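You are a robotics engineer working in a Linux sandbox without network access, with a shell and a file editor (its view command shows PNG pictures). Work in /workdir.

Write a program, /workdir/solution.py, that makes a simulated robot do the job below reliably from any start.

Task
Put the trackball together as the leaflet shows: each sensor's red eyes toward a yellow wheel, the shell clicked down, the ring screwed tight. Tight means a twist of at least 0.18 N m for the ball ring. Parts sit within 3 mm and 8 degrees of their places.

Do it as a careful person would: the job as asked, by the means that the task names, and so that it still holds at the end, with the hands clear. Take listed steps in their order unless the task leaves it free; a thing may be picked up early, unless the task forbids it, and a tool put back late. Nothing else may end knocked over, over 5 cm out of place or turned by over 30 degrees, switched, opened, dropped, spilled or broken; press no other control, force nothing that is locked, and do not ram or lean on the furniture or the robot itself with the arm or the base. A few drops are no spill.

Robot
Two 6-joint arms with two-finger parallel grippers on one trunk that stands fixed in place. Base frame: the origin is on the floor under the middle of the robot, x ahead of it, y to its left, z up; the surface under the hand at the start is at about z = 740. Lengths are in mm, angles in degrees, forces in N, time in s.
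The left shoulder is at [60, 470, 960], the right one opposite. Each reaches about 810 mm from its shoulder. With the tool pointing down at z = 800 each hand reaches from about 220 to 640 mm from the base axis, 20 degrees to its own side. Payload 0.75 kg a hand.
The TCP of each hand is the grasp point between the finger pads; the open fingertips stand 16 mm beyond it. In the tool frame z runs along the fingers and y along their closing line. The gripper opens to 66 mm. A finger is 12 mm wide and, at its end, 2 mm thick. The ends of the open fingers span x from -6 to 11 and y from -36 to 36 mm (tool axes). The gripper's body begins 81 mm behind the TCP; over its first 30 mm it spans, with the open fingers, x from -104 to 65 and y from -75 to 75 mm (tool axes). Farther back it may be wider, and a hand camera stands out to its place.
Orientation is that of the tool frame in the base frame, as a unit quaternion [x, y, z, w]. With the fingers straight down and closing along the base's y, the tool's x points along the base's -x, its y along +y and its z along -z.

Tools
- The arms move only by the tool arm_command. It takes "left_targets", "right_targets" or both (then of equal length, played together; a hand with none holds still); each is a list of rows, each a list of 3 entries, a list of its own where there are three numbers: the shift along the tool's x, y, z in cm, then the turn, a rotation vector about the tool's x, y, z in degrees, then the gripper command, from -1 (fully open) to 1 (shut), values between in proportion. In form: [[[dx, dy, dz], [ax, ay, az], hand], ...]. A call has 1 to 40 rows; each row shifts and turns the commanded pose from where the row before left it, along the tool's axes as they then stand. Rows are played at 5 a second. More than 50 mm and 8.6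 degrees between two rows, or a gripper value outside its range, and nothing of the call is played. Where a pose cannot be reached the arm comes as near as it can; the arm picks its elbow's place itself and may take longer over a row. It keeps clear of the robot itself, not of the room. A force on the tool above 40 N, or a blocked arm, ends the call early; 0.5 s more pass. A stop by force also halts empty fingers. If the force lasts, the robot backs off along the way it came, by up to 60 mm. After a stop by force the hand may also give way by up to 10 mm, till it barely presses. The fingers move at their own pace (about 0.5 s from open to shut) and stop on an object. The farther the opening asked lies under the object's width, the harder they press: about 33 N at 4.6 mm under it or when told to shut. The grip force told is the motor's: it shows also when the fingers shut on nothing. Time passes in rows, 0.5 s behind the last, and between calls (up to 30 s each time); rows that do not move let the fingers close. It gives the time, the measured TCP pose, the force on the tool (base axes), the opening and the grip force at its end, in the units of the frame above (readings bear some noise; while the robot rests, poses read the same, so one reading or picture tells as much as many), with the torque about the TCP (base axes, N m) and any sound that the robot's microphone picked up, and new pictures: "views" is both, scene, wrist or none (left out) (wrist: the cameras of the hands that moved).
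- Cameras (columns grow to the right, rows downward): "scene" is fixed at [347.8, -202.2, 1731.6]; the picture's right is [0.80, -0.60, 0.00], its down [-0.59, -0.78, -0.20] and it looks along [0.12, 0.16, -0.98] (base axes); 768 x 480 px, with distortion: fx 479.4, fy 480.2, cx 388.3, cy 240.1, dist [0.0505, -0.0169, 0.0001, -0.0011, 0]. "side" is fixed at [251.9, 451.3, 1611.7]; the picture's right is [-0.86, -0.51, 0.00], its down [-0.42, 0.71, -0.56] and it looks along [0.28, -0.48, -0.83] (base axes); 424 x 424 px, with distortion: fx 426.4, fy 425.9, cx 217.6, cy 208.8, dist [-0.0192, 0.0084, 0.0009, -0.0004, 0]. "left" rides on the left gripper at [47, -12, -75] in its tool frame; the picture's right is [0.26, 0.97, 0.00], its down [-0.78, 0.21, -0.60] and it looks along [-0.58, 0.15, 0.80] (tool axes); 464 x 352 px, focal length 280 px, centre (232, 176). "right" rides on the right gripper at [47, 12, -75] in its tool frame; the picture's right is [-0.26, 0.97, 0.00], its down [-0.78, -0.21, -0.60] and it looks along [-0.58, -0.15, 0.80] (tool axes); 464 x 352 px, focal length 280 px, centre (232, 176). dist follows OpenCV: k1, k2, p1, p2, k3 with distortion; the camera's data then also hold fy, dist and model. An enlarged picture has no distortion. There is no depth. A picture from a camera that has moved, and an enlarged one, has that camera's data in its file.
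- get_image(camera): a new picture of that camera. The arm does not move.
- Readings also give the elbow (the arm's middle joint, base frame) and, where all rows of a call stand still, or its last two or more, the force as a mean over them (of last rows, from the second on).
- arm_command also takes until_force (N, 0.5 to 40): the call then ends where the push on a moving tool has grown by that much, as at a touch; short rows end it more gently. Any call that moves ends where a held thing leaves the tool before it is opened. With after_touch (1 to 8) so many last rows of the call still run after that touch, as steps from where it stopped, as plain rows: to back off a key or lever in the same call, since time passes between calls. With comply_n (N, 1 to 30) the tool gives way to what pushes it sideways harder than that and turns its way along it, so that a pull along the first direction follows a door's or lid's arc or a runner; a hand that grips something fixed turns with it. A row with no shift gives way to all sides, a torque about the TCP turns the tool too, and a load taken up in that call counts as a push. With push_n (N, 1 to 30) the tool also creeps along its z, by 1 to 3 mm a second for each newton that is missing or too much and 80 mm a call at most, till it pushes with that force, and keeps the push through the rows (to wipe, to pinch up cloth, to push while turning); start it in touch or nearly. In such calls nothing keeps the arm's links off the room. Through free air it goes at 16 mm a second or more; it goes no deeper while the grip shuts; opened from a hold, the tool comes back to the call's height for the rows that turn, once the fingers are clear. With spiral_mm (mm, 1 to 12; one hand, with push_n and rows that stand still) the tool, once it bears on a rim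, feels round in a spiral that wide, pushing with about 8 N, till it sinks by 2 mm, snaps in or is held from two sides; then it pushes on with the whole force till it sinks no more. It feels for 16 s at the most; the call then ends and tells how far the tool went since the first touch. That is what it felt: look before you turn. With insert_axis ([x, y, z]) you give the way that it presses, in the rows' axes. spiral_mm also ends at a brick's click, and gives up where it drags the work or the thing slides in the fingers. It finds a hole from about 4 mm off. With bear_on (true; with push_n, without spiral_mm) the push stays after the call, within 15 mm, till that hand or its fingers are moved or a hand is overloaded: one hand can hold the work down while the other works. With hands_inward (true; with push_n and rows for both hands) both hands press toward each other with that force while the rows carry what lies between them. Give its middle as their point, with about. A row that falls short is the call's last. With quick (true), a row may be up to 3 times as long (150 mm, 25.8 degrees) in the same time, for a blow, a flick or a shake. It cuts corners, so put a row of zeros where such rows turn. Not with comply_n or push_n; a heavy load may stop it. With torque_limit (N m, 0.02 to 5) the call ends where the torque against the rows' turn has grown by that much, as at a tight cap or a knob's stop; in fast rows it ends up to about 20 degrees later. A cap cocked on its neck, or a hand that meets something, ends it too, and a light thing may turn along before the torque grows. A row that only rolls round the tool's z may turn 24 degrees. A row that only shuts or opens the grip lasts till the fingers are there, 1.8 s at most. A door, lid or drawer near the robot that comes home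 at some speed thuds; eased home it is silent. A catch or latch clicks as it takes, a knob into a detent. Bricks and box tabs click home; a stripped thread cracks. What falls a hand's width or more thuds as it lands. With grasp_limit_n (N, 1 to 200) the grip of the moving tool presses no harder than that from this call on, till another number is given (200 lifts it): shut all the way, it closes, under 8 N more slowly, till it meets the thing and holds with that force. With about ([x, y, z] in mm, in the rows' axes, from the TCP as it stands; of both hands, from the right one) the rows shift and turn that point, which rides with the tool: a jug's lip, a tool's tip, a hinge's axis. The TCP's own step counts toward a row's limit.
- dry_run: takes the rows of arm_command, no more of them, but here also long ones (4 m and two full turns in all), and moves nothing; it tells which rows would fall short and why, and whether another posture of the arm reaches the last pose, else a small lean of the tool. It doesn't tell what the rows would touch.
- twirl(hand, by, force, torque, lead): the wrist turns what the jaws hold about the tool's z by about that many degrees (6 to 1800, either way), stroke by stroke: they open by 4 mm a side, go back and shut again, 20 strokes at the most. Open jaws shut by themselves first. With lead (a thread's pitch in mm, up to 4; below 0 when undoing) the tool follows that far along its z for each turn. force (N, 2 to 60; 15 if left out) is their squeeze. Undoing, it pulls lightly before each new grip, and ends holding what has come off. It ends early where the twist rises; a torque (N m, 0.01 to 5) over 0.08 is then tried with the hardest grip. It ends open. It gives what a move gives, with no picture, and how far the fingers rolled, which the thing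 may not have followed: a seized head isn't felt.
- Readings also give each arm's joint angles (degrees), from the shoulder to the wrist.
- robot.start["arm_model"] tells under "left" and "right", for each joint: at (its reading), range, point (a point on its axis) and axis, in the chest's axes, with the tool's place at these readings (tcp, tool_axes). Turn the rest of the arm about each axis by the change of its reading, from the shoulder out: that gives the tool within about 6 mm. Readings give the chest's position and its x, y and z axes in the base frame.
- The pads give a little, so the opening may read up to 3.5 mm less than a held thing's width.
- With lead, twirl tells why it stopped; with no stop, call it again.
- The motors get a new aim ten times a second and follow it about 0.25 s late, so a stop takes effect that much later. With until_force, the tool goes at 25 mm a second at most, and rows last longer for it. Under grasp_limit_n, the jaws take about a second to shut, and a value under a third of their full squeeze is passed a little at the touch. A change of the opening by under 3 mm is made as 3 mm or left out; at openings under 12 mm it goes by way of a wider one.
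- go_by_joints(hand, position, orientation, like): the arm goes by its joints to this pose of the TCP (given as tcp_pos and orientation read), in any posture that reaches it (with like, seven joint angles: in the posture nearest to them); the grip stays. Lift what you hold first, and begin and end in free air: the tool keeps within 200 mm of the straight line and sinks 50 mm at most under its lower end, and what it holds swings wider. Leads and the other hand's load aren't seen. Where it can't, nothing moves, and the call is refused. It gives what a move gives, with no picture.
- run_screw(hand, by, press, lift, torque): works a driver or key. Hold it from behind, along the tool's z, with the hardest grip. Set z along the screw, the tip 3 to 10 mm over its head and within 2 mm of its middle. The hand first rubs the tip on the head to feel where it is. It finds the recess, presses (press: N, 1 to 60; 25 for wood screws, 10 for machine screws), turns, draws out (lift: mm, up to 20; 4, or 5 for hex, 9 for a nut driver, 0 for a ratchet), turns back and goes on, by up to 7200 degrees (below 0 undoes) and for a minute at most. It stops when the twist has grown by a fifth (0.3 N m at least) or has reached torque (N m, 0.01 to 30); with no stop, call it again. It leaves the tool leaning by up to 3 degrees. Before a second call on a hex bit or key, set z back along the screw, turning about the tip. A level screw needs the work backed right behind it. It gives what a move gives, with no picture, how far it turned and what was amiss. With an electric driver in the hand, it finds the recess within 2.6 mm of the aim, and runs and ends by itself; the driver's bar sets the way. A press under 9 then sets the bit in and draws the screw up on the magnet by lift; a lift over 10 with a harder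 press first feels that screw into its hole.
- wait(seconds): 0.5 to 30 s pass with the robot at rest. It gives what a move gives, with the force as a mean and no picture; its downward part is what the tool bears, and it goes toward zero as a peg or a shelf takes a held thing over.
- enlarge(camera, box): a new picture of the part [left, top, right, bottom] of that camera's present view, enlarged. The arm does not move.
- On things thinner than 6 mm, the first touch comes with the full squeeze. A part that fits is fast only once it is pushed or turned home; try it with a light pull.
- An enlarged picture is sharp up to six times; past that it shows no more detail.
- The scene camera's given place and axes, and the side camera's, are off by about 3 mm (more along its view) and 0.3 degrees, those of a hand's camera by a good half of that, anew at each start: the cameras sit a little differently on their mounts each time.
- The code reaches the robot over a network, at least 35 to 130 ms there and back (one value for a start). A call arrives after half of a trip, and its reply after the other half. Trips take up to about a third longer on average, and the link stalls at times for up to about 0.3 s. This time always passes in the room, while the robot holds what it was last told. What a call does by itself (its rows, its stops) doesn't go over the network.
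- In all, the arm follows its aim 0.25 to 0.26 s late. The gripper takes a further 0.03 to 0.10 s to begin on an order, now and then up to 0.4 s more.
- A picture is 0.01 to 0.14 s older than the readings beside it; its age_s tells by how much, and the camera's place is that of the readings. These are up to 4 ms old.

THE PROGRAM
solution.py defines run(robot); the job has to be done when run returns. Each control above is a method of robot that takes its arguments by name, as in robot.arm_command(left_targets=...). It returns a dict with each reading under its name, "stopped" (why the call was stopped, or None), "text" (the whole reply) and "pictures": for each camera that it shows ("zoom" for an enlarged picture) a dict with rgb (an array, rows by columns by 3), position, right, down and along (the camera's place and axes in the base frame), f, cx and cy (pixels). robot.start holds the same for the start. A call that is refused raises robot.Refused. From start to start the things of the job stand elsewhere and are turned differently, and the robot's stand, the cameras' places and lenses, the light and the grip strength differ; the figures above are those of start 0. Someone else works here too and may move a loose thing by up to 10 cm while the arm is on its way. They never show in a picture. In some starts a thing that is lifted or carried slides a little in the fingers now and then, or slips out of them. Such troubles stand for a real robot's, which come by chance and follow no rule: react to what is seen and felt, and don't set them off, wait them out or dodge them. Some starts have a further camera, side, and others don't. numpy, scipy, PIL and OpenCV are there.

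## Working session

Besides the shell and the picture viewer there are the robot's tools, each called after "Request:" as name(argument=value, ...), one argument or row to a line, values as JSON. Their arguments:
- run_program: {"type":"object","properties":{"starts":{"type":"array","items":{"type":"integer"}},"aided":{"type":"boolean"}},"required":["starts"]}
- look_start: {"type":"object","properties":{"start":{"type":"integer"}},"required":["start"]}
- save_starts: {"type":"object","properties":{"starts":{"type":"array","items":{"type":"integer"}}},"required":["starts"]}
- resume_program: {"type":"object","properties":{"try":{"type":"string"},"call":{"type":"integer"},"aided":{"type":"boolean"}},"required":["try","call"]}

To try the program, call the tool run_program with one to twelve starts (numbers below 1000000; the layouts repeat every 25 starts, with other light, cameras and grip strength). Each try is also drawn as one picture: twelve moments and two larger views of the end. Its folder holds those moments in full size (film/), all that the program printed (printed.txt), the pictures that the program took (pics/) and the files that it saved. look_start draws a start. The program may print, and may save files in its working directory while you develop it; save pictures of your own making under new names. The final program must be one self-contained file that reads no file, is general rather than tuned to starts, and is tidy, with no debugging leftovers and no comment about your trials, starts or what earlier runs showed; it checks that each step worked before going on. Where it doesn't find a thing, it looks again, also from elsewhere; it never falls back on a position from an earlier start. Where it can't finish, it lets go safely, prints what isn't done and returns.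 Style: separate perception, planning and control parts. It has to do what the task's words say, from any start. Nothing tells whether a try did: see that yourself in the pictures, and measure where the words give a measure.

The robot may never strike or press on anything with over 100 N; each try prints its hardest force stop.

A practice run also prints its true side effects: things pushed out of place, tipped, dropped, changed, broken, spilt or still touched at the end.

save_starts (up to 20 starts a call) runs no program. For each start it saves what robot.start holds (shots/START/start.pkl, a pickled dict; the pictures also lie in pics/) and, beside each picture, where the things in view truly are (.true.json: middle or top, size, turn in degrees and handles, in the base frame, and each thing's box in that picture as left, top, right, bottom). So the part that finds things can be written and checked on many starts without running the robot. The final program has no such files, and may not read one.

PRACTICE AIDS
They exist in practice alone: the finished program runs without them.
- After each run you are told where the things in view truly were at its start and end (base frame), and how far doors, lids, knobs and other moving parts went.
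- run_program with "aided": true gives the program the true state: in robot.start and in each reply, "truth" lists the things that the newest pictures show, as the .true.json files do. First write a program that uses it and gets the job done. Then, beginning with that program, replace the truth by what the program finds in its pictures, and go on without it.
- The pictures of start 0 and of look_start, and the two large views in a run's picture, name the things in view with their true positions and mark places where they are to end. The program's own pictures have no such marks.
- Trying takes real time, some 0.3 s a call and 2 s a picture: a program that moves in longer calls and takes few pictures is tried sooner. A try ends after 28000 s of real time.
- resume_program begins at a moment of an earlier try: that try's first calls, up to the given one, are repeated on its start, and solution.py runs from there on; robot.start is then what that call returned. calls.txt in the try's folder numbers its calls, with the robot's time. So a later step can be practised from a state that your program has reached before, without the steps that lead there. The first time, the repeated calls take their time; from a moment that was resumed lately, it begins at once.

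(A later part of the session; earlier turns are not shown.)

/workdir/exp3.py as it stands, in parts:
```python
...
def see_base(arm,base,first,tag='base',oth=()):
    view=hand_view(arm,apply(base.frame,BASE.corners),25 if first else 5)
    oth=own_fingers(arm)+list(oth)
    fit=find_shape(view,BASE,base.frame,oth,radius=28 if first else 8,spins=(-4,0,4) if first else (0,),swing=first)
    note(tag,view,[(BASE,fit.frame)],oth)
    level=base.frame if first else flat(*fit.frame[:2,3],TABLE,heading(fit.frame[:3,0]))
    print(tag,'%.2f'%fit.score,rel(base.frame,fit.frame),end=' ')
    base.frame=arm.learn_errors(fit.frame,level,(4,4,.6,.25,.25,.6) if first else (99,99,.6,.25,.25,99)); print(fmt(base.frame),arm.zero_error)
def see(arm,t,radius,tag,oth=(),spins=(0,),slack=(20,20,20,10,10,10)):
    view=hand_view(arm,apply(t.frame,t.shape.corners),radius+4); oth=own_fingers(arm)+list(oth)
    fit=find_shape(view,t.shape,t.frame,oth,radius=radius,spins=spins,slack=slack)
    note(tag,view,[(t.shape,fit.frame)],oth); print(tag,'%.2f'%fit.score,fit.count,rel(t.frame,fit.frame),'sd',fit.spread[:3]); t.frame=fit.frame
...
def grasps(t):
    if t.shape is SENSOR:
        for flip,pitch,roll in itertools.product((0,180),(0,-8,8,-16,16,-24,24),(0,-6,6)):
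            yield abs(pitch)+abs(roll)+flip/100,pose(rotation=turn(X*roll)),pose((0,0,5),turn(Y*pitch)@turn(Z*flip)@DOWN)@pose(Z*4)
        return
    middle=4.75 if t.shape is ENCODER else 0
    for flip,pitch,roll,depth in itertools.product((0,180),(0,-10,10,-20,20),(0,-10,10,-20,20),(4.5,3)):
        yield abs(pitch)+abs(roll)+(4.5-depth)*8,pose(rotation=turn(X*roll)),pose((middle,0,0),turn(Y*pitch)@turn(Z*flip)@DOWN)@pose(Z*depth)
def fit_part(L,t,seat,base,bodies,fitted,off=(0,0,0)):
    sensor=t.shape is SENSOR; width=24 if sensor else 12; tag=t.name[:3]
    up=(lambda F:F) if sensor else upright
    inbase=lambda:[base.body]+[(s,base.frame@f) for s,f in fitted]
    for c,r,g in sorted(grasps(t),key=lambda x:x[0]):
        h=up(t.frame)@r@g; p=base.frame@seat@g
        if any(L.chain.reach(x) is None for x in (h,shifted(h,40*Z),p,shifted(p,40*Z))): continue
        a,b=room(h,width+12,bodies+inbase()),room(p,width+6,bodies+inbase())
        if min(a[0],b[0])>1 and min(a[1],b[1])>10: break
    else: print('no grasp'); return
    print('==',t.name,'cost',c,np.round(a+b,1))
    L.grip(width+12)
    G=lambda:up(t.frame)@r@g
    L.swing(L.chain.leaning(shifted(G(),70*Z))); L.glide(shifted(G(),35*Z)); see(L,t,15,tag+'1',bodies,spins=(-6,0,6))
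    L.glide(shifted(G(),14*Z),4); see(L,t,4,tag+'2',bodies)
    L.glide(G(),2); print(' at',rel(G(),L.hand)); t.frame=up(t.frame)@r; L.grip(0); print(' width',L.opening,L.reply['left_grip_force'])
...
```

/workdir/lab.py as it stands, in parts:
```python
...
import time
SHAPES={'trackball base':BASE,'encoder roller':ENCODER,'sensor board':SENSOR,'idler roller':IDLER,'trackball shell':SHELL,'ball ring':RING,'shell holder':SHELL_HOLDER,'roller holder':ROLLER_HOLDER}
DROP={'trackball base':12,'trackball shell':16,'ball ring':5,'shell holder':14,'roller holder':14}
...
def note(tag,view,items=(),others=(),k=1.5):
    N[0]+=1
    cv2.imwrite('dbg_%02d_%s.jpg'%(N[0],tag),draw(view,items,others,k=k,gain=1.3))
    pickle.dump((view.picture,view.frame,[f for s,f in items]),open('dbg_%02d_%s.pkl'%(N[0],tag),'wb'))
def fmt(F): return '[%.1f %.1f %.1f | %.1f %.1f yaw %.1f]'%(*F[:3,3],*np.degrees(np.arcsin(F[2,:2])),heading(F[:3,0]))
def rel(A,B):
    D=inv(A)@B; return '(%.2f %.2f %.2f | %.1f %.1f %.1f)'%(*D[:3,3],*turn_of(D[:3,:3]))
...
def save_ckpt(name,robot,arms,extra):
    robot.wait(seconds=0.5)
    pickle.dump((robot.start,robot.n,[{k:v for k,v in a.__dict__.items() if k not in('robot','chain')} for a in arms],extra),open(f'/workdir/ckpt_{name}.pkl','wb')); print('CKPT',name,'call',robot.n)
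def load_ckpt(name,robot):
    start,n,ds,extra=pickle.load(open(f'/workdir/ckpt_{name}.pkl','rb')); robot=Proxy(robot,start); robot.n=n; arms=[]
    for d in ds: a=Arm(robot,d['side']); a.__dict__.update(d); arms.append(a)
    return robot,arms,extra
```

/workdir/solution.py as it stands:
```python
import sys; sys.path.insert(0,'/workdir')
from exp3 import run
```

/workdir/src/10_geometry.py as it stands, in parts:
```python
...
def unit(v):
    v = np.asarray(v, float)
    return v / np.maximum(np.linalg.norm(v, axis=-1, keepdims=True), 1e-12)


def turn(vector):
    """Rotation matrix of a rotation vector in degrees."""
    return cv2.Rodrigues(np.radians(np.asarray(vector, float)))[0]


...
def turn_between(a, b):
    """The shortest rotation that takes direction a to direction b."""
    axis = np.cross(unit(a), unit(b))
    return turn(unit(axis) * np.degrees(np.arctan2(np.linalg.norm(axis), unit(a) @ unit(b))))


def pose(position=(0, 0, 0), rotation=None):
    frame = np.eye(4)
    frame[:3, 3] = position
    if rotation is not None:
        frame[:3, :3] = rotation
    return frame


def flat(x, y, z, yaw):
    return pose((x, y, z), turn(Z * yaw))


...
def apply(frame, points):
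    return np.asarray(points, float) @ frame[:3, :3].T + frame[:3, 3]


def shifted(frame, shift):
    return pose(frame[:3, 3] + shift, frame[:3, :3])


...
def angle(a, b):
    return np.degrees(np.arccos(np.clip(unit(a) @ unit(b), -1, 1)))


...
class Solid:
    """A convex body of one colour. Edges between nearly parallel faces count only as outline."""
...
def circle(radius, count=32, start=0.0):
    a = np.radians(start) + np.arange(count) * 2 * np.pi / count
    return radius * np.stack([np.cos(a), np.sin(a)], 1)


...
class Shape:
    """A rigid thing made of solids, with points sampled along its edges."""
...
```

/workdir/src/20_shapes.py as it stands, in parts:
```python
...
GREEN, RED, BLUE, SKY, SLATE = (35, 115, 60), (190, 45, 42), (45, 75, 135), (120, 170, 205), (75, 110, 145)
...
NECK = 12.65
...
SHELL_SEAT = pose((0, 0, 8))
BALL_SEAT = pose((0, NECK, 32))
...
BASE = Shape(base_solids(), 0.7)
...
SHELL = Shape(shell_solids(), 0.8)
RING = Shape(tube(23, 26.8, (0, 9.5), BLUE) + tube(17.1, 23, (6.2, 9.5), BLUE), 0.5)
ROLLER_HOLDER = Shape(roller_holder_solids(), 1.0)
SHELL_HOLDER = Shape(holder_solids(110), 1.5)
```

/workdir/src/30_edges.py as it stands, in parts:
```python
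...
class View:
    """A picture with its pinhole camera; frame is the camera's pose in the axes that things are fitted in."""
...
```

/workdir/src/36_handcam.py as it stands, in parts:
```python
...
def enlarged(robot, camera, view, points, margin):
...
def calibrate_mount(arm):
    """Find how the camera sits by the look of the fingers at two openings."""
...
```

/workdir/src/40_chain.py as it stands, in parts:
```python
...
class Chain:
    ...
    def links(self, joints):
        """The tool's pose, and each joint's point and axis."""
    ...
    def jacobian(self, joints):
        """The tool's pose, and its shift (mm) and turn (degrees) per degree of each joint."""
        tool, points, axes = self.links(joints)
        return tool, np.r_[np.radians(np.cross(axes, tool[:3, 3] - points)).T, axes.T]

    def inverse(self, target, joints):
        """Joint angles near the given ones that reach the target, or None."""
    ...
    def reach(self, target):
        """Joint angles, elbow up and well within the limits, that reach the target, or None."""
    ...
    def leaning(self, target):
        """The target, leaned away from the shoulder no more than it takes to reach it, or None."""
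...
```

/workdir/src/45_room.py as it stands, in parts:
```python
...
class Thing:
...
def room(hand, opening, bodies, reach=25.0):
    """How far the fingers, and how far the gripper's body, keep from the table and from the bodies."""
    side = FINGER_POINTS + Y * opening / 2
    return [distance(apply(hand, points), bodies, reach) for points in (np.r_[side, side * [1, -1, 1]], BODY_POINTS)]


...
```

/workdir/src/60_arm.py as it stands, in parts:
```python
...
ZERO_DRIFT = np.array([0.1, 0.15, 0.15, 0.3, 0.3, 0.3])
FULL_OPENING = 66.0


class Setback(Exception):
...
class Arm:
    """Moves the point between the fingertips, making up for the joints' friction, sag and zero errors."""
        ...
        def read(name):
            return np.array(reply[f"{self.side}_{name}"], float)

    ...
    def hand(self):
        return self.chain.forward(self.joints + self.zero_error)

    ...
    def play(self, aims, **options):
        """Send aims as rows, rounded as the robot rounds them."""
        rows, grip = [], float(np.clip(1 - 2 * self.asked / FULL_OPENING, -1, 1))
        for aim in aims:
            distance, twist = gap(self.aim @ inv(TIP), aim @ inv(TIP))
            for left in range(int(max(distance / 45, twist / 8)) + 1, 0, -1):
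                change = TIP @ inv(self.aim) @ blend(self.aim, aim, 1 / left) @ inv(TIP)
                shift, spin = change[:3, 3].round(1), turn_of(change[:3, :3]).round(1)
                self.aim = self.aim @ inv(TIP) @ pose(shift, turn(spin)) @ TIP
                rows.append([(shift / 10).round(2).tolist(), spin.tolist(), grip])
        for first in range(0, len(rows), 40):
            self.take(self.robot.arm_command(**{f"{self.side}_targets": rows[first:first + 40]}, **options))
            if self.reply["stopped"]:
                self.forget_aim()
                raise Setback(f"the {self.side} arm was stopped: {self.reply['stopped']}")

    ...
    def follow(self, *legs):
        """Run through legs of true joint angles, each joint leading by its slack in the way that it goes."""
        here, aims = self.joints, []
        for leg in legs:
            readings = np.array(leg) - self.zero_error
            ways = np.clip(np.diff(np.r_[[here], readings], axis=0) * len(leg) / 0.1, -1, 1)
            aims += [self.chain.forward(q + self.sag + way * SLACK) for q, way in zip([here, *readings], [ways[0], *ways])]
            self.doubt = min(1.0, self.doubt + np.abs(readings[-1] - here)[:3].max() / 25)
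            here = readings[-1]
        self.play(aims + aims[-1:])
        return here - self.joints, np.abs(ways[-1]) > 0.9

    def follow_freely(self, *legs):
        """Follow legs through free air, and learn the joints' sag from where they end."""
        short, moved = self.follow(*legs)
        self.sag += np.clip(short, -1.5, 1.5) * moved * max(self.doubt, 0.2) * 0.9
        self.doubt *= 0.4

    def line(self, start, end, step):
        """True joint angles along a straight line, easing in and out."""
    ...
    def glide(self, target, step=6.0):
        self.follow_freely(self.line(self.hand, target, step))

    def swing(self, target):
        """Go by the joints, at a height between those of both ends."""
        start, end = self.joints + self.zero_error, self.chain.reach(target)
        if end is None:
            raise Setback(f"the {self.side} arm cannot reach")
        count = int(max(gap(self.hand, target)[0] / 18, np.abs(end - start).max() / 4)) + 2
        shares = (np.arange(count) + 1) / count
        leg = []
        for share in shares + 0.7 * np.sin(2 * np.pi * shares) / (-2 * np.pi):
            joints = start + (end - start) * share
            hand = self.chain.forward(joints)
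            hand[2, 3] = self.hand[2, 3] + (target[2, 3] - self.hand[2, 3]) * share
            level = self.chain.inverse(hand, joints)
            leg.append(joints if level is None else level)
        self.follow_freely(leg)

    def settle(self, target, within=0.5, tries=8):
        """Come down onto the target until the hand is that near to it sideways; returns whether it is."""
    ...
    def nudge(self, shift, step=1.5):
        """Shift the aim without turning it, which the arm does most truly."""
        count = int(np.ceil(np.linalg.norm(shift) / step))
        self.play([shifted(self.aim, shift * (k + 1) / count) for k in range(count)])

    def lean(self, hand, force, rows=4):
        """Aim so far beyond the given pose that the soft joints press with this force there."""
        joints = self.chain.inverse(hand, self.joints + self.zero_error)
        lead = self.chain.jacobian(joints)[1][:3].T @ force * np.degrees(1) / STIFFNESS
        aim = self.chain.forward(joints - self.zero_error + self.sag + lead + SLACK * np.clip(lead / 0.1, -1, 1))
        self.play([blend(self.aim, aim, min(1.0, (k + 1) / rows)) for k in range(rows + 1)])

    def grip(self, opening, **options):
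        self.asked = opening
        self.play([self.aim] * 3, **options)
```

Request:
run_program(
  starts=[20],
  aided=true,
)

```text
start 20: the program ran to its end; ended at 310 s after 173 calls; force stops 0; side effects: none; picture: runs/025_start20/film.png
truly, at the start (base frame, mm): trackball base middle [439.0, 23.0, 752.0], turned -171.0 degrees; encoder roller middle [469.0, 116.0, 748.0], turned -2.0 degrees; sensor board middle [577.0, 166.0, 762.0], turned -93.0 degrees; encoder roller middle [552.0, 396.0, 748.0], turned -52.0 degrees; sensor board middle [503.0, 170.0, 762.0], turned -93.0 degrees; idler roller middle [520.0, 234.0, 756.0], turned -75.0 degrees; tracker ball middle [544.0, -283.0, 773.0], turned -102.0 degrees; trackball shell middle [497.0, -147.0, 766.0], turned -15.0 degrees; ball ring middle [454.0, -308.0, 753.0], turned 167.0 degrees; shell holder middle [524.0, -205.0, 754.0], turned -102.0 degrees; roller holder middle [548.0, 220.0, 754.0], turned -93.0 degrees
truly, at the end (base frame, mm): trackball base middle [302.0, 25.0, 752.0], turned -168.0 degrees; encoder roller middle [322.0, -6.0, 760.0], turned -168.0 degrees; sensor board middle [352.0, 0.0, 760.0], turned -168.0 degrees; encoder roller middle [281.0, 21.0, 760.0], turned -78.0 degrees; sensor board middle [275.0, 50.0, 760.0], turned -78.0 degrees; idler roller middle [518.0, 233.0, 756.0], turned -75.0 degrees; tracker ball middle [544.0, -283.0, 773.0], turned -102.0 degrees; trackball shell middle [497.0, -147.0, 766.0], turned -15.0 degrees; ball ring middle [454.0, -308.0, 753.0], turned 167.0 degrees; shell holder middle [524.0, -205.0, 754.0], turned -102.0 degrees; roller holder middle [548.0, 220.0, 754.0], turned -93.0 degrees
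]
no grasp
== sensor board cost 6.0 [ 4.  25.   5.1 25. ]
sen1 0.85 284 (-7.53 0.32 -3.80 | 1.4 2.0 -0.1) sd [0.07 0.17 0.44]
sen2 0.88 315 (-0.52 -0.57 1.43 | -1.4 1.2 -0.6) sd [0.05 0.14 0.22]
 at (0.45 0.69 1.38 | -0.2 0.1 -0.3)
 width 23.2 33.1
senh 0.93 282 (1.05 0.16 -0.43 | -1.4 -1.8 0.6) sd [0.08 0.15 0.33]
 hold (1.36 0.15 0.05 | -1.3 -2.0 0.3)
senb1 0.70 (0.20 -3.51 -0.66 | 0.2 0.8 0.2) [301.7 27.9 739.9 | -0.3 0.0 yaw -168.5] [-0.68  0.36 -0.59 -0.3   2.01  0.78]
senh2 0.94 282 (-0.20 -0.06 0.16 | 0.1 0.4 -0.0) sd [0.11 0.07 0.26]
senb2 0.73 (0.18 0.34 0.15 | 0.1 -0.2 0.0) [301.5 27.8 740.0 | -0.0 0.1 yaw -168.5] [-0.68  0.36 -0.58 -0.29  2.05  0.78]
 settled True (0.41 -0.20 10.18 | -0.0 0.1 0.1)
    (0.13 -0.10 8.47 | 0.1 0.1 0.1) [-0.6  1.2  2.9]
    (0.08 -0.40 5.26 | 0.1 0.1 0.1) [-2.1  3.5  2. ]
    (0.95 0.19 2.74 | 0.2 -0.0 0.1) [-1.   1.8  2.8]
    (0.73 0.08 -0.56 | 0.1 -0.0 0.1) [-1.7  1.8  2.8]
    (0.83 0.61 -1.57 | 0.2 -0.0 0.1) [-2.2  4.1  5.2]
senh3 0.84 255 (-0.11 0.04 0.26 | 0.4 -0.1 0.1) sd [0.12 0.09 0.29]
senb3 0.74 (-0.25 -0.20 -0.04 | -0.0 0.1 0.1) [301.6 28.0 740.0 | -0.1 0.0 yaw -168.4] [-0.68  0.36 -0.58 -0.26  2.06  0.78]
senend 0.92 292 (0.22 -0.01 -0.35 | 0.1 3.0 0.0) sd [0.11 0.06 0.24]
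== sensor board cost 0.0 [ 5.9 25.   5.1 25. ]
sen1 0.86 260 (-5.88 -1.88 -2.71 | -0.5 3.3 -0.7) sd [0.05 0.18 0.41]
sen2 0.85 290 (0.13 0.18 0.18 | -0.3 -0.4 -0.1) sd [0.03 0.11 0.22]
 at (-0.11 -0.56 1.41 | -0.0 0.2 -0.3)
 width 22.8 33.1
senh 0.93 260 (1.03 0.46 -1.00 | 1.4 -1.9 0.7) sd [0.06 0.15 0.33]
 hold (0.84 0.46 0.45 | 1.7 -2.3 0.6)
senb1 0.76 (0.60 3.35 -0.54 | 0.0 -1.1 -0.3) [303.9 24.9 740.0 | 0.4 0.1 yaw -168.7] [-0.63  0.32 -0.58 -0.93  1.93  1.19]
senh2 0.88 251 (-0.30 -0.12 0.54 | -0.1 0.3 -0.0) sd [0.07 0.12 0.29]
senb2 0.76 (0.08 -0.42 0.09 | -0.3 0.7 0.0) [303.6 24.9 740.1 | -0.1 -0.1 yaw -168.7] [-0.64  0.33 -0.59 -0.8   1.88  1.1 ]
 settled True (0.22 0.45 10.87 | 0.2 -0.1 0.3)
    (-0.18 0.00 7.67 | -0.1 0.0 0.3) [-1.4  4.5  2.9]
    (0.67 0.40 5.24 | 0.1 -0.1 0.3) [-1.   1.8  3.1]
    (0.90 0.37 2.81 | 0.2 -0.2 0.3) [ 0.9 -1.1  3.4]
    (1.12 0.41 -0.20 | 0.2 -0.2 0.2) [0.1 0.7 2.6]
    (1.34 0.30 -1.01 | 0.2 -0.3 0.2) [-0.4  2.   7.1]
senh3 0.87 255 (-0.57 -0.23 0.98 | -1.3 0.4 -0.6) sd [0.06 0.1  0.24]
senb3 0.72 (-0.19 -0.12 0.03 | 0.0 -1.3 0.1) [305.2 25.2 740.1 | 0.8 -0.1 yaw -168.8] [-0.64  0.33 -0.57 -1.16  1.72  1.1 ]
senend 0.92 252 (0.37 0.12 -0.46 | 1.4 3.1 0.0) sd [0.05 0.11 0.25]
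CKPT a call 173
```

```bash
cd /workdir; d=$(ls -d runs/* | tail -1); ls -l --time-style=full-iso $d/solution.py $d/printed.txt | cut -c30-; grep -E '==| at |width|settled|end|drag|CKPT' $d/printed.txt | cut -c1-120
```

```text
 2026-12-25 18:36:23.932921594 +0000 runs/025_start20/printed.txt
 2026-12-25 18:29:51.540801312 +0000 runs/025_start20/solution.py
width 12.4
drag (10.77 -19.51 -1.34 | 0.4 0.8 -2.1) [11.7 -6.7 -5.2]
== encoder roller cost 0.0 [ 2.5 25.   6.  25. ]
 at (-0.25 -0.43 -1.88 | 0.2 -0.2 -0.1)
 width 10.6 33.6
 settled False (1.10 0.73 12.06 | -1.3 -0.4 -0.0)
encend 0.74 313 (0.89 0.36 -1.88 | -2.0 0.4 -0.2) sd [0.07 0.06 0.31]
== encoder roller cost 0.0 [ 2.5 25.   6.  25. ]
 at (-0.05 0.08 -0.16 | 0.2 0.2 -0.0)
 width 10.4 33.2
 settled True (-0.34 0.11 10.95 | -1.6 0.2 0.1)
encend 0.80 340 (0.30 0.43 -2.51 | 3.9 0.2 0.4) sd [0.06 0.07 0.29]
== sensor board cost 6.0 [ 4.  25.   5.1 25. ]
 at (0.45 0.69 1.38 | -0.2 0.1 -0.3)
 width 23.2 33.1
 settled True (0.41 -0.20 10.18 | -0.0 0.1 0.1)
senend 0.92 292 (0.22 -0.01 -0.35 | 0.1 3.0 0.0) sd [0.11 0.06 0.24]
== sensor board cost 0.0 [ 5.9 25.   5.1 25. ]
 at (-0.11 -0.56 1.41 | -0.0 0.2 -0.3)
 width 22.8 33.1
 settled True (0.22 0.45 10.87 | 0.2 -0.1 0.3)
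senend 0.92 252 (0.37 0.12 -0.46 | 1.4 3.1 0.0) sd [0.05 0.11 0.25]
CKPT a call 173
```

```bash
cd /workdir; python3 - <<'E'
p='src/60_arm.py'; s=open(p).read()
s=s.replace('''count = int(max(gap(self.hand, target)[0] / 18, np.abs(end - start).max() / 4)) + 2''','''count = int(max(gap(self.hand, target)[0] / 26, np.abs(end - start)[:5].max() / 4, abs(end - start)[5] / 8)) + 2''')
s=s.replace('''            for left in range(int(max(distance / 45, twist / 8)) + 1, 0, -1):''','''            rolls = angle(self.aim[:3, 2], aim[:3, 2]) < 0.0
            for left in range(int(max(distance / 45, twist / 8.3)) + 1, 0, -1):''').replace('''            rolls = angle(self.aim[:3, 2], aim[:3, 2]) < 0.0
''','')
s=s.replace("abs(end - start)[5] / 8)) + 2","gap(self.hand, target)[1] / 4.7, abs(end - start)[5] / 8)) + 2")
open(p,'w').write(s)
p='exp3.py'; s=open(p).read()
s=s.replace("for flip,pitch,roll,depth in itertools.product((0,180),(0,-10,10,-20,20),(0,-10,10,-20,20),(4.5,3)):","for flip,pitch,roll,depth,al in itertools.product((0,180),(0,-10,10,-20,20),(0,-10,10,-20,20),(4,3),(0,-5,5)):")
s=s.replace("(4.5-depth)*8,pose(rotation=turn(X*roll)),pose((middle,0,0)","(4.5-depth)*8+abs(al),pose(rotation=turn(X*roll)),pose((middle+al,0,0)").replace('width+12','width+9')
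open(p,'w').write(s)
E
cat > exp5.py <<'E'
from exp3 import *
def side(robot,tag,p,m=30,cam='side'):
    v=View(robot.start['pictures'][cam]); pic=enlarged(robot,cam,v,np.array(p),m); note(tag,View(pic),k=1)
def run(robot):
    robot,(L,R),B=load_ckpt('a',robot); base=Thing('base',BASE,B)
    fitted=[(ENCODER,s) for s in ENCODER_SEATS]+[(SENSOR,s) for s in SENSOR_SEATS]
    fit_part(L,Thing('idler',IDLER,flat(518,233,756,-75)),IDLER_SEAT,base,[(ROLLER_HOLDER,flat(548,220,740,-93))],fitted)
    L.swing(pose([250,450,980],DOWN))
    print('mount',calibrate_mount(R)); R.grip(58)
    base.frame=flat(302,25,740,-168); inb=lambda:[(s,base.frame@f) for s,f in fitted]
    shell=Thing('shell',SHELL,pose((497,-147,766),turn(Z*-15))@pose((0,0,-16)))
    for phi in (90,270,0,180):
        g=pose((0,NECK,28.1),turn(Z*phi)@DOWN)@pose(rotation=turn(Z*0))
        if R.chain.reach(shifted(shell.frame@g,30*Z)) is not None and R.chain.reach(shifted(base.frame@SHELL_SEAT@g,50*Z)) is not None: break
    print('phi',phi)
    R.swing(shifted(base.frame@SHELL_SEAT@g,60*Z)); see_base(R,base,True,'rb1',inb()); R.glide(shifted(base.frame@SHELL_SEAT@g,20*Z)); see_base(R,base,False,'rb2',inb())
    R.glide(shifted(R.hand,40*Z)); R.swing(R.chain.leaning(shifted(shell.frame@g,70*Z)))
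    save_ckpt('b',robot,[L,R],(base.frame,g))
    see(R,shell,20,'sh1',spins=(-4,0,4)); print(fmt(shell.frame))
    R.glide(shifted(shell.frame@g,25*Z)); see(R,shell,5,'sh2'); print(fmt(shell.frame))
    R.glide(shifted(shell.frame@g,8*Z),4); see(R,shell,3,'sh3')
    R.glide(shell.frame@g,2); print('at',rel(shell.frame@g,R.hand),R.force); R.grip(0); print('width',R.opening); hold=inv(R.hand)@shell.frame
    R.glide(shifted(R.hand,50*Z),4); shell.frame=R.hand@hold; see(R,shell,4,'shh'); hold=inv(R.hand)@shell.frame; print('hold',rel(inv(g),hold),R.force)
    P=lambda u:shifted(base.frame@SHELL_SEAT@inv(hold),u*Z)
    R.swing(P(55)); R.glide(P(34)); shell.frame=R.hand@hold; see(R,shell,3,'shh2'); hold=inv(R.hand)@shell.frame
    R.glide(P(12),3); print(R.settle(P(7),tries=10),rel(base.frame@SHELL_SEAT,R.hand@hold))
    side(robot,'side1',apply(base.frame,BASE.corners),20)
    for i in range(4):
        R.nudge(-3*Z,.6); print('   ',rel(base.frame@SHELL_SEAT,R.hand@hold),R.force)
    for F in (5,10,15,20,25):
        R.lean(R.hand,-F*Z); print('  F',F,rel(base.frame@SHELL_SEAT,R.hand@hold),R.force)
    print(R.reply['text'][:1500])
    R.lean(R.hand,0*Z); R.grip(58); R.glide(shifted(R.hand,40*Z)); shell.frame=base.frame@SHELL_SEAT; see(R,shell,5,'shend')
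    side(robot,'side2',apply(base.frame,BASE.corners),20)
    save_ckpt('c',robot,[L,R],(base.frame,g))
E
sed -i 's/exp3/exp5/' solution.py
```

```text
(no output)
```

Request:
resume_program(
  try="025_start20",
  call=173,
  aided=true,
)

```text
start 20: the program crashed; ended at 436 s after 68 calls; force stops 1, the hardest at 41 N; side effects: tb shell is still touched; picture: runs/026_start20/film.png
truly, at the start (base frame, mm): trackball base middle [439.0, 23.0, 752.0], turned -171.0 degrees; encoder roller middle [469.0, 116.0, 748.0], turned -2.0 degrees; sensor board middle [577.0, 166.0, 762.0], turned -93.0 degrees; encoder roller middle [552.0, 396.0, 748.0], turned -52.0 degrees; sensor board middle [503.0, 170.0, 762.0], turned -93.0 degrees; idler roller middle [520.0, 234.0, 756.0], turned -75.0 degrees; tracker ball middle [544.0, -283.0, 773.0], turned -102.0 degrees; trackball shell middle [497.0, -147.0, 766.0], turned -15.0 degrees; ball ring middle [454.0, -308.0, 753.0], turned 167.0 degrees; shell holder middle [524.0, -205.0, 754.0], turned -102.0 degrees; roller holder middle [548.0, 220.0, 754.0], turned -93.0 degrees
truly, at the end (base frame, mm): trackball base middle [302.0, 25.0, 752.0], turned -168.0 degrees; encoder roller middle [322.0, -6.0, 760.0], turned -168.0 degrees; sensor board middle [352.0, 0.0, 760.0], turned -168.0 degrees; encoder roller middle [281.0, 21.0, 760.0], turned -78.0 degrees; sensor board middle [275.0, 50.0, 760.0], turned -78.0 degrees; idler roller middle [317.0, 31.0, 760.0], turned 147.0 degrees; tracker ball middle [544.0, -283.0, 773.0], turned -102.0 degrees; trackball shell middle [302.0, 25.0, 764.0], turned -168.0 degrees; ball ring middle [454.0, -308.0, 753.0], turned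 167.0 degrees; shell holder middle [524.0, -205.0, 754.0], turned -102.0 degrees; roller holder middle [548.0, 220.0, 754.0], turned -93.0 degrees
0.81 (-0.18 -0.32 0.27 | 0.1 0.2 -0.1) [301.3 29.0 740.0 | -0.3 0.0 yaw -168.5] [-0.66  0.35 -0.5  -0.49  2.05  0.88]
idlend 0.92 166 (-1.09 0.10 -0.28 | 0.6 0.6 -0.1) sd [0.33 0.13 0.61]
mount 0.8755490483162518
phi 90
rb1 0.69 (-5.96 4.75 -5.46 | 1.3 3.2 2.5) [298.3 22.6 740.5 | -0.2 -0.0 yaw -167.8] [-0.72 -0.26 -0.65  3.31  1.76  0.78]
rb2 0.77 (-0.49 -0.52 -0.88 | 0.9 0.1 0.2) [298.7 24.7 740.0 | -0.1 0.4 yaw -167.7] [-0.84 -0.32 -0.59  3.72  1.44  0.61]
CKPT b call 216
sh1 0.87 365 (-3.89 0.40 2.38 | -4.7 -4.9 0.1) sd [0.15 0.19 0.36]
[493.3 -145.6 752.4 | 4.9 -4.7 yaw -14.7]
sh2 0.83 342 (1.50 0.30 -0.18 | -0.1 -0.2 -0.2) sd [0.12 0.13 0.2 ]
[494.9 -145.7 752.3 | 5.1 -4.8 yaw -14.9]
sh3 0.85 359 (-0.24 0.66 0.19 | -0.1 0.1 0.0) sd [0.1  0.11 0.16]
at (0.89 -0.88 0.27 | 0.1 0.1 -0.2) [-6.5 -7.3  1.4]
width 44.0
shh 0.79 328 (0.89 1.29 -0.11 | 0.3 0.1 0.1) sd [0.15 0.11 0.19]
hold (0.06 1.44 0.25 | 0.4 0.2 -0.1) [ 0.3  0.7 -4.1]
shh2 0.78 318 (-0.07 0.12 -0.08 | 0.0 -0.2 -0.1) sd [0.07 0.12 0.13]
True (0.37 0.51 5.80 | 0.1 -0.1 -0.0)
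    (0.04 0.21 3.34 | -0.0 -0.1 -0.0) [-2.8 -5.1  0.9]
    (-0.12 0.03 1.94 | -0.0 -0.1 -0.0) [-2.5 -5.3  2.4]
    (-0.49 -0.37 1.45 | -0.1 0.0 -0.0) [-3.7 -6.   6.2]
    (-0.81 -0.85 1.51 | -0.2 0.1 -0.0) [-3.  -5.8  8.3]
  F 5 (-0.72 -0.81 1.40 | -0.2 -0.0 -0.0) [ 0.2  3.7 13.4]
  F 10 (-0.94 -0.58 1.26 | -0.1 0.0 -0.0) [-1.4 -2.3 18.4]
   SOUND ['heard: snap']
  F 15 (-0.67 -0.14 0.20 | 0.2 -0.1 -0.0) [-0.2 -1.9 27.1]
  F 20 (-0.63 0.21 -0.81 | 0.2 -0.2 -0.0) [ 0.3  1.3 32.3]
Traceback (most recent call last):
  File "/workdir/exp5.py", line 31, in run
    R.lean(R.hand,-F*Z); print('  F',F,rel(base.frame@SHELL_SEAT,R.hand@hold),R.force)
    ~~~~~~^^^^^^^^^^^^^
  File "/workdir/src/60_arm.py", line 158, in lean
    self.play([blend(self.aim, aim, min(1.0, (k + 1) / rows)) for k in range(rows + 1)])
    ~~~~~~~~~^^^^^^^^^^^^^^^^^^^^^^^^^^^^^^^^^^^^^^^^^^^^^^^^^^^^^^^^^^^^^^^^^^^^^^^^^^^
  File "/workdir/src/60_arm.py", line 81, in play
    raise Setback(f"the {self.side} arm was stopped: {self.reply['stopped']}")
Setback: the right arm was stopped: stopped in row 5 (right hand): the force on the tool passed its limit at 41 N (the readings are from after the stop); the commanded pose is now the measured one
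```

```bash
cd /workdir
python3 - <<'E'
p='src/20_shapes.py'; s=open(p).read()
s=s.replace('''RING = Shape''','''BALL = Shape([Solid([(*p, 19.05 * np.sin(a)) for a in np.radians(np.arange(-84, 85, 12)) for p in circle(19.05 * np.cos(a), 30)], RED)], 1.0)
RING = Shape''')
open(p,'w').write(s)
E
sed -i "s/'shell holder':SHELL_HOLDER/'tracker ball':BALL,'shell holder':SHELL_HOLDER/" lab.py
tail -3 runs/026_start20/calls.txt
cat > exp6.py <<'E'
from exp5 import *
def run(robot):
    robot,(L,R),(B,g)=load_ckpt('b',robot); base=Thing('base',BASE,B)
    shell=Thing('shell',SHELL,pose((497,-147,766),turn(Z*-15))@pose((0,0,-16)))
    see(R,shell,20,'sh1',spins=(-4,0,4))
    R.glide(shifted(shell.frame@g,15*Z)); see(R,shell,5,'sh2')
    R.glide(shell.frame@g,2); print('at',rel(shell.frame@g,R.hand),R.force); R.grip(0); hold=inv(R.hand)@shell.frame
    R.glide(shifted(R.hand,50*Z),4)
    P=lambda u:shifted(base.frame@SHELL_SEAT@inv(hold),u*Z)
    R.swing(P(55)); R.glide(P(34)); shell.frame=R.hand@hold; see(R,shell,3,'shh2'); hold=inv(R.hand)@shell.frame
    R.glide(P(12),3); print(R.settle(P(7),tries=10),rel(base.frame@SHELL_SEAT,R.hand@hold))
    R.nudge(-8*Z,.6); H=R.hand
    for F in range(6,24,2):
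        R.lean(H,-F*Z,2); print('  F',F,rel(base.frame@SHELL_SEAT,R.hand@hold),R.force)
        if 'snap' in R.reply['text']: break
    R.lean(R.hand,0*Z); R.grip(58); R.glide(shifted(R.hand,40*Z)); shell.frame=base.frame@SHELL_SEAT; see(R,shell,5,'shend')
    ball=Thing('ball',BALL,pose((544,-283,773))); G=lambda:pose(ball.place,turn(Z*0)@DOWN)@pose(Z*3)
    R.glide(shifted(R.hand,30*Z)); R.swing(shifted(G(),70*Z)); see(R,ball,15,'ball1',slack=(20,20,20,.1,.1,.1)); R.glide(shifted(G(),25*Z)); see(R,ball,4,'ball2',slack=(20,20,20,.1,.1,.1))
    R.glide(G(),3); print('at',rel(G(),R.hand)); R.grip(0); print('width',R.opening); hold=inv(R.hand)@ball.frame
    R.glide(shifted(R.hand,45*Z),4); ball.frame=R.hand@hold; see(R,ball,3,'ballh',slack=(20,20,20,.1,.1,.1)); c=apply(inv(R.hand),ball.place); print('ball in hand',c)
    Q=lambda u:pose(apply(base.frame,(0,NECK,40+u))-DOWN@(c*[1,1,0]),DOWN)
    R.swing(Q(40)); see(R,shell,6,'shb',[(BALL,R.hand@hold)]); base.frame=shell.frame@inv(SHELL_SEAT); R.glide(Q(18)); R.glide(Q(1.5),2); print('at',rel(Q(0),R.hand),R.force)
    R.grip(46); R.glide(shifted(R.hand,30*Z)); ball.frame=base.frame@BALL_SEAT; see(R,shell,4,'shc',[ball.body]);  ball.frame=shell.frame@inv(SHELL_SEAT)@BALL_SEAT; see(R,ball,5,'ballend',[shell.body],slack=(20,20,20,.1,.1,.1))
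    R.grip(66); R.glide(shifted(R.hand,30*Z))
    ring=Thing('ring',RING,pose((454,-308,753),turn(turn(Z*-102)@Y*19))@pose((0,0,-5)))
    R.swing(pose(ring.place+75*Z,DOWN)); see(R,ring,15,'ring1',slack=(20,20,20,20,20,20))
    def G():
        n=ring.frame[:3,2]; y=unit(np.cross(n,Z)); y*=np.sign(y[1]) or 1
        return pose(apply(ring.frame,(0,0,2.5)),np.array([np.cross(y,-n),y,-n]).T)@pose((2.3,0,0))
    R.glide(shifted(G(),30*Z)); see(R,ring,4,'ring2'); R.glide(shifted(G(),14*Z)); see(R,ring,4,'ring3'); print(fmt(ring.frame),room(G(),66,[(SHELL_HOLDER,flat(524,-205,740,-102))]))
    R.glide(G(),2); print('at',rel(G(),R.hand),R.force); R.grip(0); print('width',R.opening); hold=inv(R.hand)@ring.frame
    R.glide(shifted(R.hand,60*Z),4); ring.frame=R.hand@hold; see(R,ring,4,'ringh'); hold=inv(R.hand)@ring.frame; print('hold',fmt(hold))
    def Q(u):
        c=apply(base.frame,(0,NECK,40+u)); Rr=turn_between(DOWN@hold[:3,2],Z)@DOWN
        return pose(c-Rr@hold[:3,3],Rr)
    ball.frame=base.frame@BALL_SEAT
    R.swing(Q(45)); R.glide(Q(16)); see(R,shell,5,'shr',[(RING,R.hand@hold),ball.body]); base.frame=shell.frame@inv(SHELL_SEAT)
    print(R.settle(Q(3),tries=10),rel(Q(0),R.hand))
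    for i in range(4):
        R.nudge(-2.4*Z,.6); print('   ',rel(Q(0),R.hand),R.force)
    ring.frame=R.hand@hold; see(R,ring,3,'ringp',[ball.body,shell.body]); print('ring in base',rel(base.frame,ring.frame))
    side(robot,'side2',apply(base.frame,BASE.corners),20)
    save_ckpt('c',robot,[L,R],(base.frame,hold))
E
sed -i 's/exp5/exp6/' solution.py
```

```text
239 432.8 s arm_command
240 434.3 s arm_command
241 435.8 s arm_command
```

Request:
resume_program(
  try="026_start20",
  call=216,
  aided=true,
)

```text
start 20: the program ran to its end; ended at 529 s after 79 calls; force stops 0; side effects: tb ring is still touched; picture: runs/027_start20/film.png
truly, at the start (base frame, mm): trackball base middle [439.0, 23.0, 752.0], turned -171.0 degrees; encoder roller middle [469.0, 116.0, 748.0], turned -2.0 degrees; sensor board middle [577.0, 166.0, 762.0], turned -93.0 degrees; encoder roller middle [552.0, 396.0, 748.0], turned -52.0 degrees; sensor board middle [503.0, 170.0, 762.0], turned -93.0 degrees; idler roller middle [520.0, 234.0, 756.0], turned -75.0 degrees; tracker ball middle [544.0, -283.0, 773.0], turned -102.0 degrees; trackball shell middle [497.0, -147.0, 766.0], turned -15.0 degrees; ball ring middle [454.0, -308.0, 753.0], turned 167.0 degrees; shell holder middle [524.0, -205.0, 754.0], turned -102.0 degrees; roller holder middle [548.0, 220.0, 754.0], turned -93.0 degrees
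truly, at the end (base frame, mm): trackball base middle [302.0, 25.0, 752.0], turned -168.0 degrees; encoder roller middle [322.0, -6.0, 760.0], turned -169.0 degrees; sensor board middle [358.0, 1.0, 764.0], turned -168.0 degrees; encoder roller middle [280.0, 21.0, 760.0], turned -78.0 degrees; sensor board middle [275.0, 50.0, 760.0], turned -78.0 degrees; idler roller middle [317.0, 31.0, 760.0], turned 147.0 degrees; tracker ball middle [296.0, 17.0, 780.0], turned -101.0 degrees; trackball shell middle [293.0, 29.0, 770.0], turned -170.0 degrees; ball ring middle [295.0, 17.0, 789.0], turned 85.0 degrees; shell holder middle [525.0, -204.0, 754.0], turned -102.0 degrees; roller holder middle [548.0, 220.0, 754.0], turned -93.0 degrees
sh1 0.87 361 (-3.89 0.40 2.38 | -4.7 -4.9 0.1) sd [0.15 0.19 0.36]
sh2 0.85 356 (1.40 0.81 -0.05 | -0.1 -0.2 -0.3) sd [0.11 0.12 0.17]
at (-1.93 -2.53 -3.52 | 0.4 -0.7 -0.4) [-0.6 -1.   2. ]
shh2 0.21 61 (-3.14 2.57 -1.31 | -2.6 1.7 3.5) sd [0.42 0.62 0.81]
False (0.13 -1.35 8.77 | -0.1 0.0 -0.1)
  F 6 (-2.16 -2.23 6.54 | -0.5 0.4 -0.1) [ 1.6  0.2 13.9]
  F 8 (-2.24 -2.11 6.54 | -0.5 0.4 -0.1) [ 1.2  0.1 18. ]
  F 10 (-2.24 -2.11 6.54 | -0.5 0.4 -0.1) [ 1.4  0.  21.1]
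  F 12 (-2.08 -2.07 6.58 | -0.5 0.3 -0.1) [-1.1 -4.5 24.9]
  F 14 (-2.18 -2.05 6.48 | -0.5 0.3 -0.1) [-1.7 -1.5 29.2]
  F 16 (-2.16 -1.95 6.47 | -0.5 0.3 -0.1) [ 2.3  1.  32.6]
  F 18 (-2.29 -2.03 5.47 | -0.5 0.3 -0.1) [ 2.2  4.2 34.7]
  F 20 (-2.25 -1.84 5.37 | -0.5 0.3 -0.2) [-2.6 -9.9 33.8]
  F 22 (-2.24 -1.75 4.97 | -0.5 0.3 -0.2) [ -4.5 -12.5  36.6]
shend 0.55 224 (3.49 2.87 -6.72 | 6.9 5.8 -0.5) sd [0.3  0.48 0.77]
ball1 0.93 100 (-1.34 3.97 2.68 | 0.0 -0.0 0.0) sd [0.14 0.07 0.38]
ball2 0.96 110 (0.31 0.67 1.20 | 0.0 -0.0 0.0) sd [0.08 0.05 0.18]
at (0.98 2.10 0.67 | -0.6 0.3 0.2)
width 36.2
ballh 0.78 81 (0.81 0.83 -0.02 | 0.0 -0.0 0.0) sd [0.08 0.06 0.16]
ball in hand [-1.37  0.01 -4.18]
shb 0.44 184 (-0.89 -4.95 3.10 | -2.8 2.2 1.3) sd [0.47 0.26 0.58]
at (1.99 3.39 -10.70 | -0.6 -0.5 -0.1) [-1.7  2.4 14.5]
shc 0.50 215 (1.08 -0.40 3.90 | -1.5 -5.0 -0.7) sd [0.27 0.12 0.28]
ballend 0.70 45 (2.21 -0.55 5.24 | -0.0 0.0 0.0) sd [0.37 0.16 0.63]
ring1 0.70 159 (-1.01 5.23 1.43 | -0.2 0.6 -2.2) sd [0.12 0.1  0.4 ]
ring2 0.64 162 (-0.37 3.74 -1.22 | -0.0 1.0 0.4) sd [0.09 0.16 0.22]
ring3 0.53 135 (0.37 0.42 -0.43 | 0.1 -0.7 0.1) sd [0.09 0.17 0.2 ]
[453.4 -297.4 751.0 | 2.4 18.5 yaw -2.0] [np.float64(1.1074666680799652), 25.0]
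at (-0.79 0.34 0.21 | -0.2 -0.1 -0.1) [1.5 0.1 2.6]
width 52.6
ringh 0.57 117 (0.07 0.37 0.15 | -0.0 0.1 -3.1) sd [0.08 0.16 0.17]
hold [-1.3 -0.0 2.0 | 0.1 0.4 yaw -94.7]
shr 0.60 254 (0.48 -0.52 1.76 | -0.4 -0.3 0.0) sd [0.23 0.14 0.18]
True (0.08 0.21 -4.13 | 0.0 0.0 0.1)
    (-0.04 0.55 -4.04 | -0.1 0.0 0.1) [0.9 1.9 9. ]
    (-0.05 0.89 -4.04 | -0.2 0.0 0.1) [-1.1 -2.1 10.4]
    (0.83 1.52 -3.05 | -0.3 0.0 0.1) [-2.6 -3.  10.4]
    (0.86 2.24 -2.13 | -0.4 -0.1 -0.0) [-2.5 -4.7 11. ]
ringp 0.63 152 (0.56 -0.49 -0.06 | 2.3 -0.4 -2.2) sd [0.11 0.07 0.2 ]
ring in base (0.83 10.85 42.19 | -2.1 1.3 80.0)
CKPT c call 295
```

```bash
cd /workdir; python3 - <<'E'
p='src/60_arm.py'; s=open(p).read()
s=s.replace('''        self.play(aims + aims[-1:])
''','''        before = self.joints  #dev
        self.play(aims + aims[-1:])
        FOLLOW_LOG.append(dict(side=self.side, before=before, want=here, got=self.joints, sag=self.sag.copy(), way=ways[-1], aim=self.chain.inverse(self.aim, self.joints), J=self.chain.jacobian(self.joints)[1], links=self.chain.links(self.joints), legs=len(legs)))  #dev
''').replace('FULL_OPENING = 66.0\n','FULL_OPENING = 66.0\nFOLLOW_LOG = []  #dev\n')
open(p,'w').write(s)
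E
cat > exp7.py <<'E'
from lab import *
def run(robot):
    L=Arm(robot,'left'); R=Arm(robot,'right'); rng=np.random.default_rng(int(abs(L.joints[0])*100))
    R.swing(pose([250,-450,980],DOWN))
    for A in (L,R):
        n=0
        while n<7:
            T=pose([rng.uniform(280,540),A.sign*rng.uniform(0,330),835],turn(np.r_[rng.normal(0,5,2),0])@turn(Z*rng.uniform(-180,180))@DOWN)
            if A.chain.reach(shifted(T,50*Z)) is None: continue
            n+=1
            A.swing(shifted(T,50*Z)); A.glide(shifted(T,14*Z)); A.glide(T,2)
            for k in range(3):
                above=shifted(T,3*Z); A.follow_freely(A.line(A.hand,above,3.),A.line(above,T,1.5))
            A.glide(shifted(T,30*Z))
        A.swing(pose([250,450*A.sign,980],DOWN))
    pickle.dump(FOLLOW_LOG,open('follow.pkl','wb'))
E
sed -i 's/exp6/exp7/' solution.py
```

```text
(no output)
```

Request:
run_program(
  starts=[20,3],
)

```text
start 20: the program ran to its end; ended at 272 s after 103 calls; force stops 0; side effects: none; picture: runs/028_start20/film.png
truly, at the start (base frame, mm): trackball base middle [439.0, 23.0, 752.0], turned -171.0 degrees; encoder roller middle [469.0, 116.0, 748.0], turned -2.0 degrees; sensor board middle [577.0, 166.0, 762.0], turned -93.0 degrees; encoder roller middle [552.0, 396.0, 748.0], turned -52.0 degrees; sensor board middle [503.0, 170.0, 762.0], turned -93.0 degrees; idler roller middle [520.0, 234.0, 756.0], turned -75.0 degrees; tracker ball middle [544.0, -283.0, 773.0], turned -102.0 degrees; trackball shell middle [497.0, -147.0, 766.0], turned -15.0 degrees; ball ring middle [454.0, -308.0, 753.0], turned 167.0 degrees; shell holder middle [524.0, -205.0, 754.0], turned -102.0 degrees; roller holder middle [548.0, 220.0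, 754.0], turned -93.0 degrees
truly, at the end (base frame, mm): trackball base middle [439.0, 23.0, 752.0], turned -171.0 degrees; encoder roller middle [469.0, 116.0, 748.0], turned -2.0 degrees; sensor board middle [577.0, 166.0, 762.0], turned -93.0 degrees; encoder roller middle [552.0, 396.0, 748.0], turned -52.0 degrees; sensor board middle [503.0, 170.0, 762.0], turned -93.0 degrees; idler roller middle [520.0, 234.0, 756.0], turned -75.0 degrees; tracker ball middle [544.0, -283.0, 773.0], turned -102.0 degrees; trackball shell middle [497.0, -147.0, 766.0], turned -15.0 degrees; ball ring middle [454.0, -308.0, 753.0], turned 167.0 degrees; shell holder middle [524.0, -205.0, 754.0], turned -102.0 degrees

start 3: the program ran to its end; ended at 279 s after 104 calls; force stops 0; side effects: none; picture: runs/028_start3/film.png
truly, at the start (base frame, mm): trackball base middle [503.0, 30.0, 752.0], turned -94.0 degrees; encoder roller middle [587.0, 295.0, 756.0], turned -114.0 degrees; sensor board middle [552.0, 168.0, 762.0], turned -90.0 degrees; encoder roller middle [446.0, 139.0, 757.0], turned -174.0 degrees; sensor board middle [478.0, 167.0, 762.0], turned -90.0 degrees; idler roller middle [566.0, 122.0, 749.0], turned -67.0 degrees; tracker ball middle [570.0, -276.0, 773.0], turned -64.0 degrees; trackball shell middle [490.0, -140.0, 766.0], turned 42.0 degrees; ball ring middle [425.0, -292.0, 753.0], turned 111.0 degrees; shell holder middle [515.0, -205.0, 754.0], turned -95.0 degrees; roller holder middle [520.0, 220.0, 754.0], turned -90.0 degrees
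truly, at the end (base frame, mm): trackball base middle [503.0, 30.0, 752.0], turned -94.0 degrees; encoder roller middle [587.0, 295.0, 756.0], turned -114.0 degrees; sensor board middle [552.0, 168.0, 762.0], turned -90.0 degrees; encoder roller middle [446.0, 139.0, 757.0], turned -174.0 degrees; sensor board middle [478.0, 167.0, 762.0], turned -90.0 degrees; idler roller middle [566.0, 122.0, 749.0], turned -67.0 degrees; tracker ball middle [570.0, -276.0, 773.0], turned -64.0 degrees; trackball shell middle [490.0, -140.0, 766.0], turned 42.0 degrees; ball ring middle [425.0, -292.0, 753.0], turned 111.0 degrees; roller holder middle [520.0, 220.0, 754.0], turned -90.0 degrees; shell holder middle [515.0, -205.0, 754.0], turned -95.0 degrees
```

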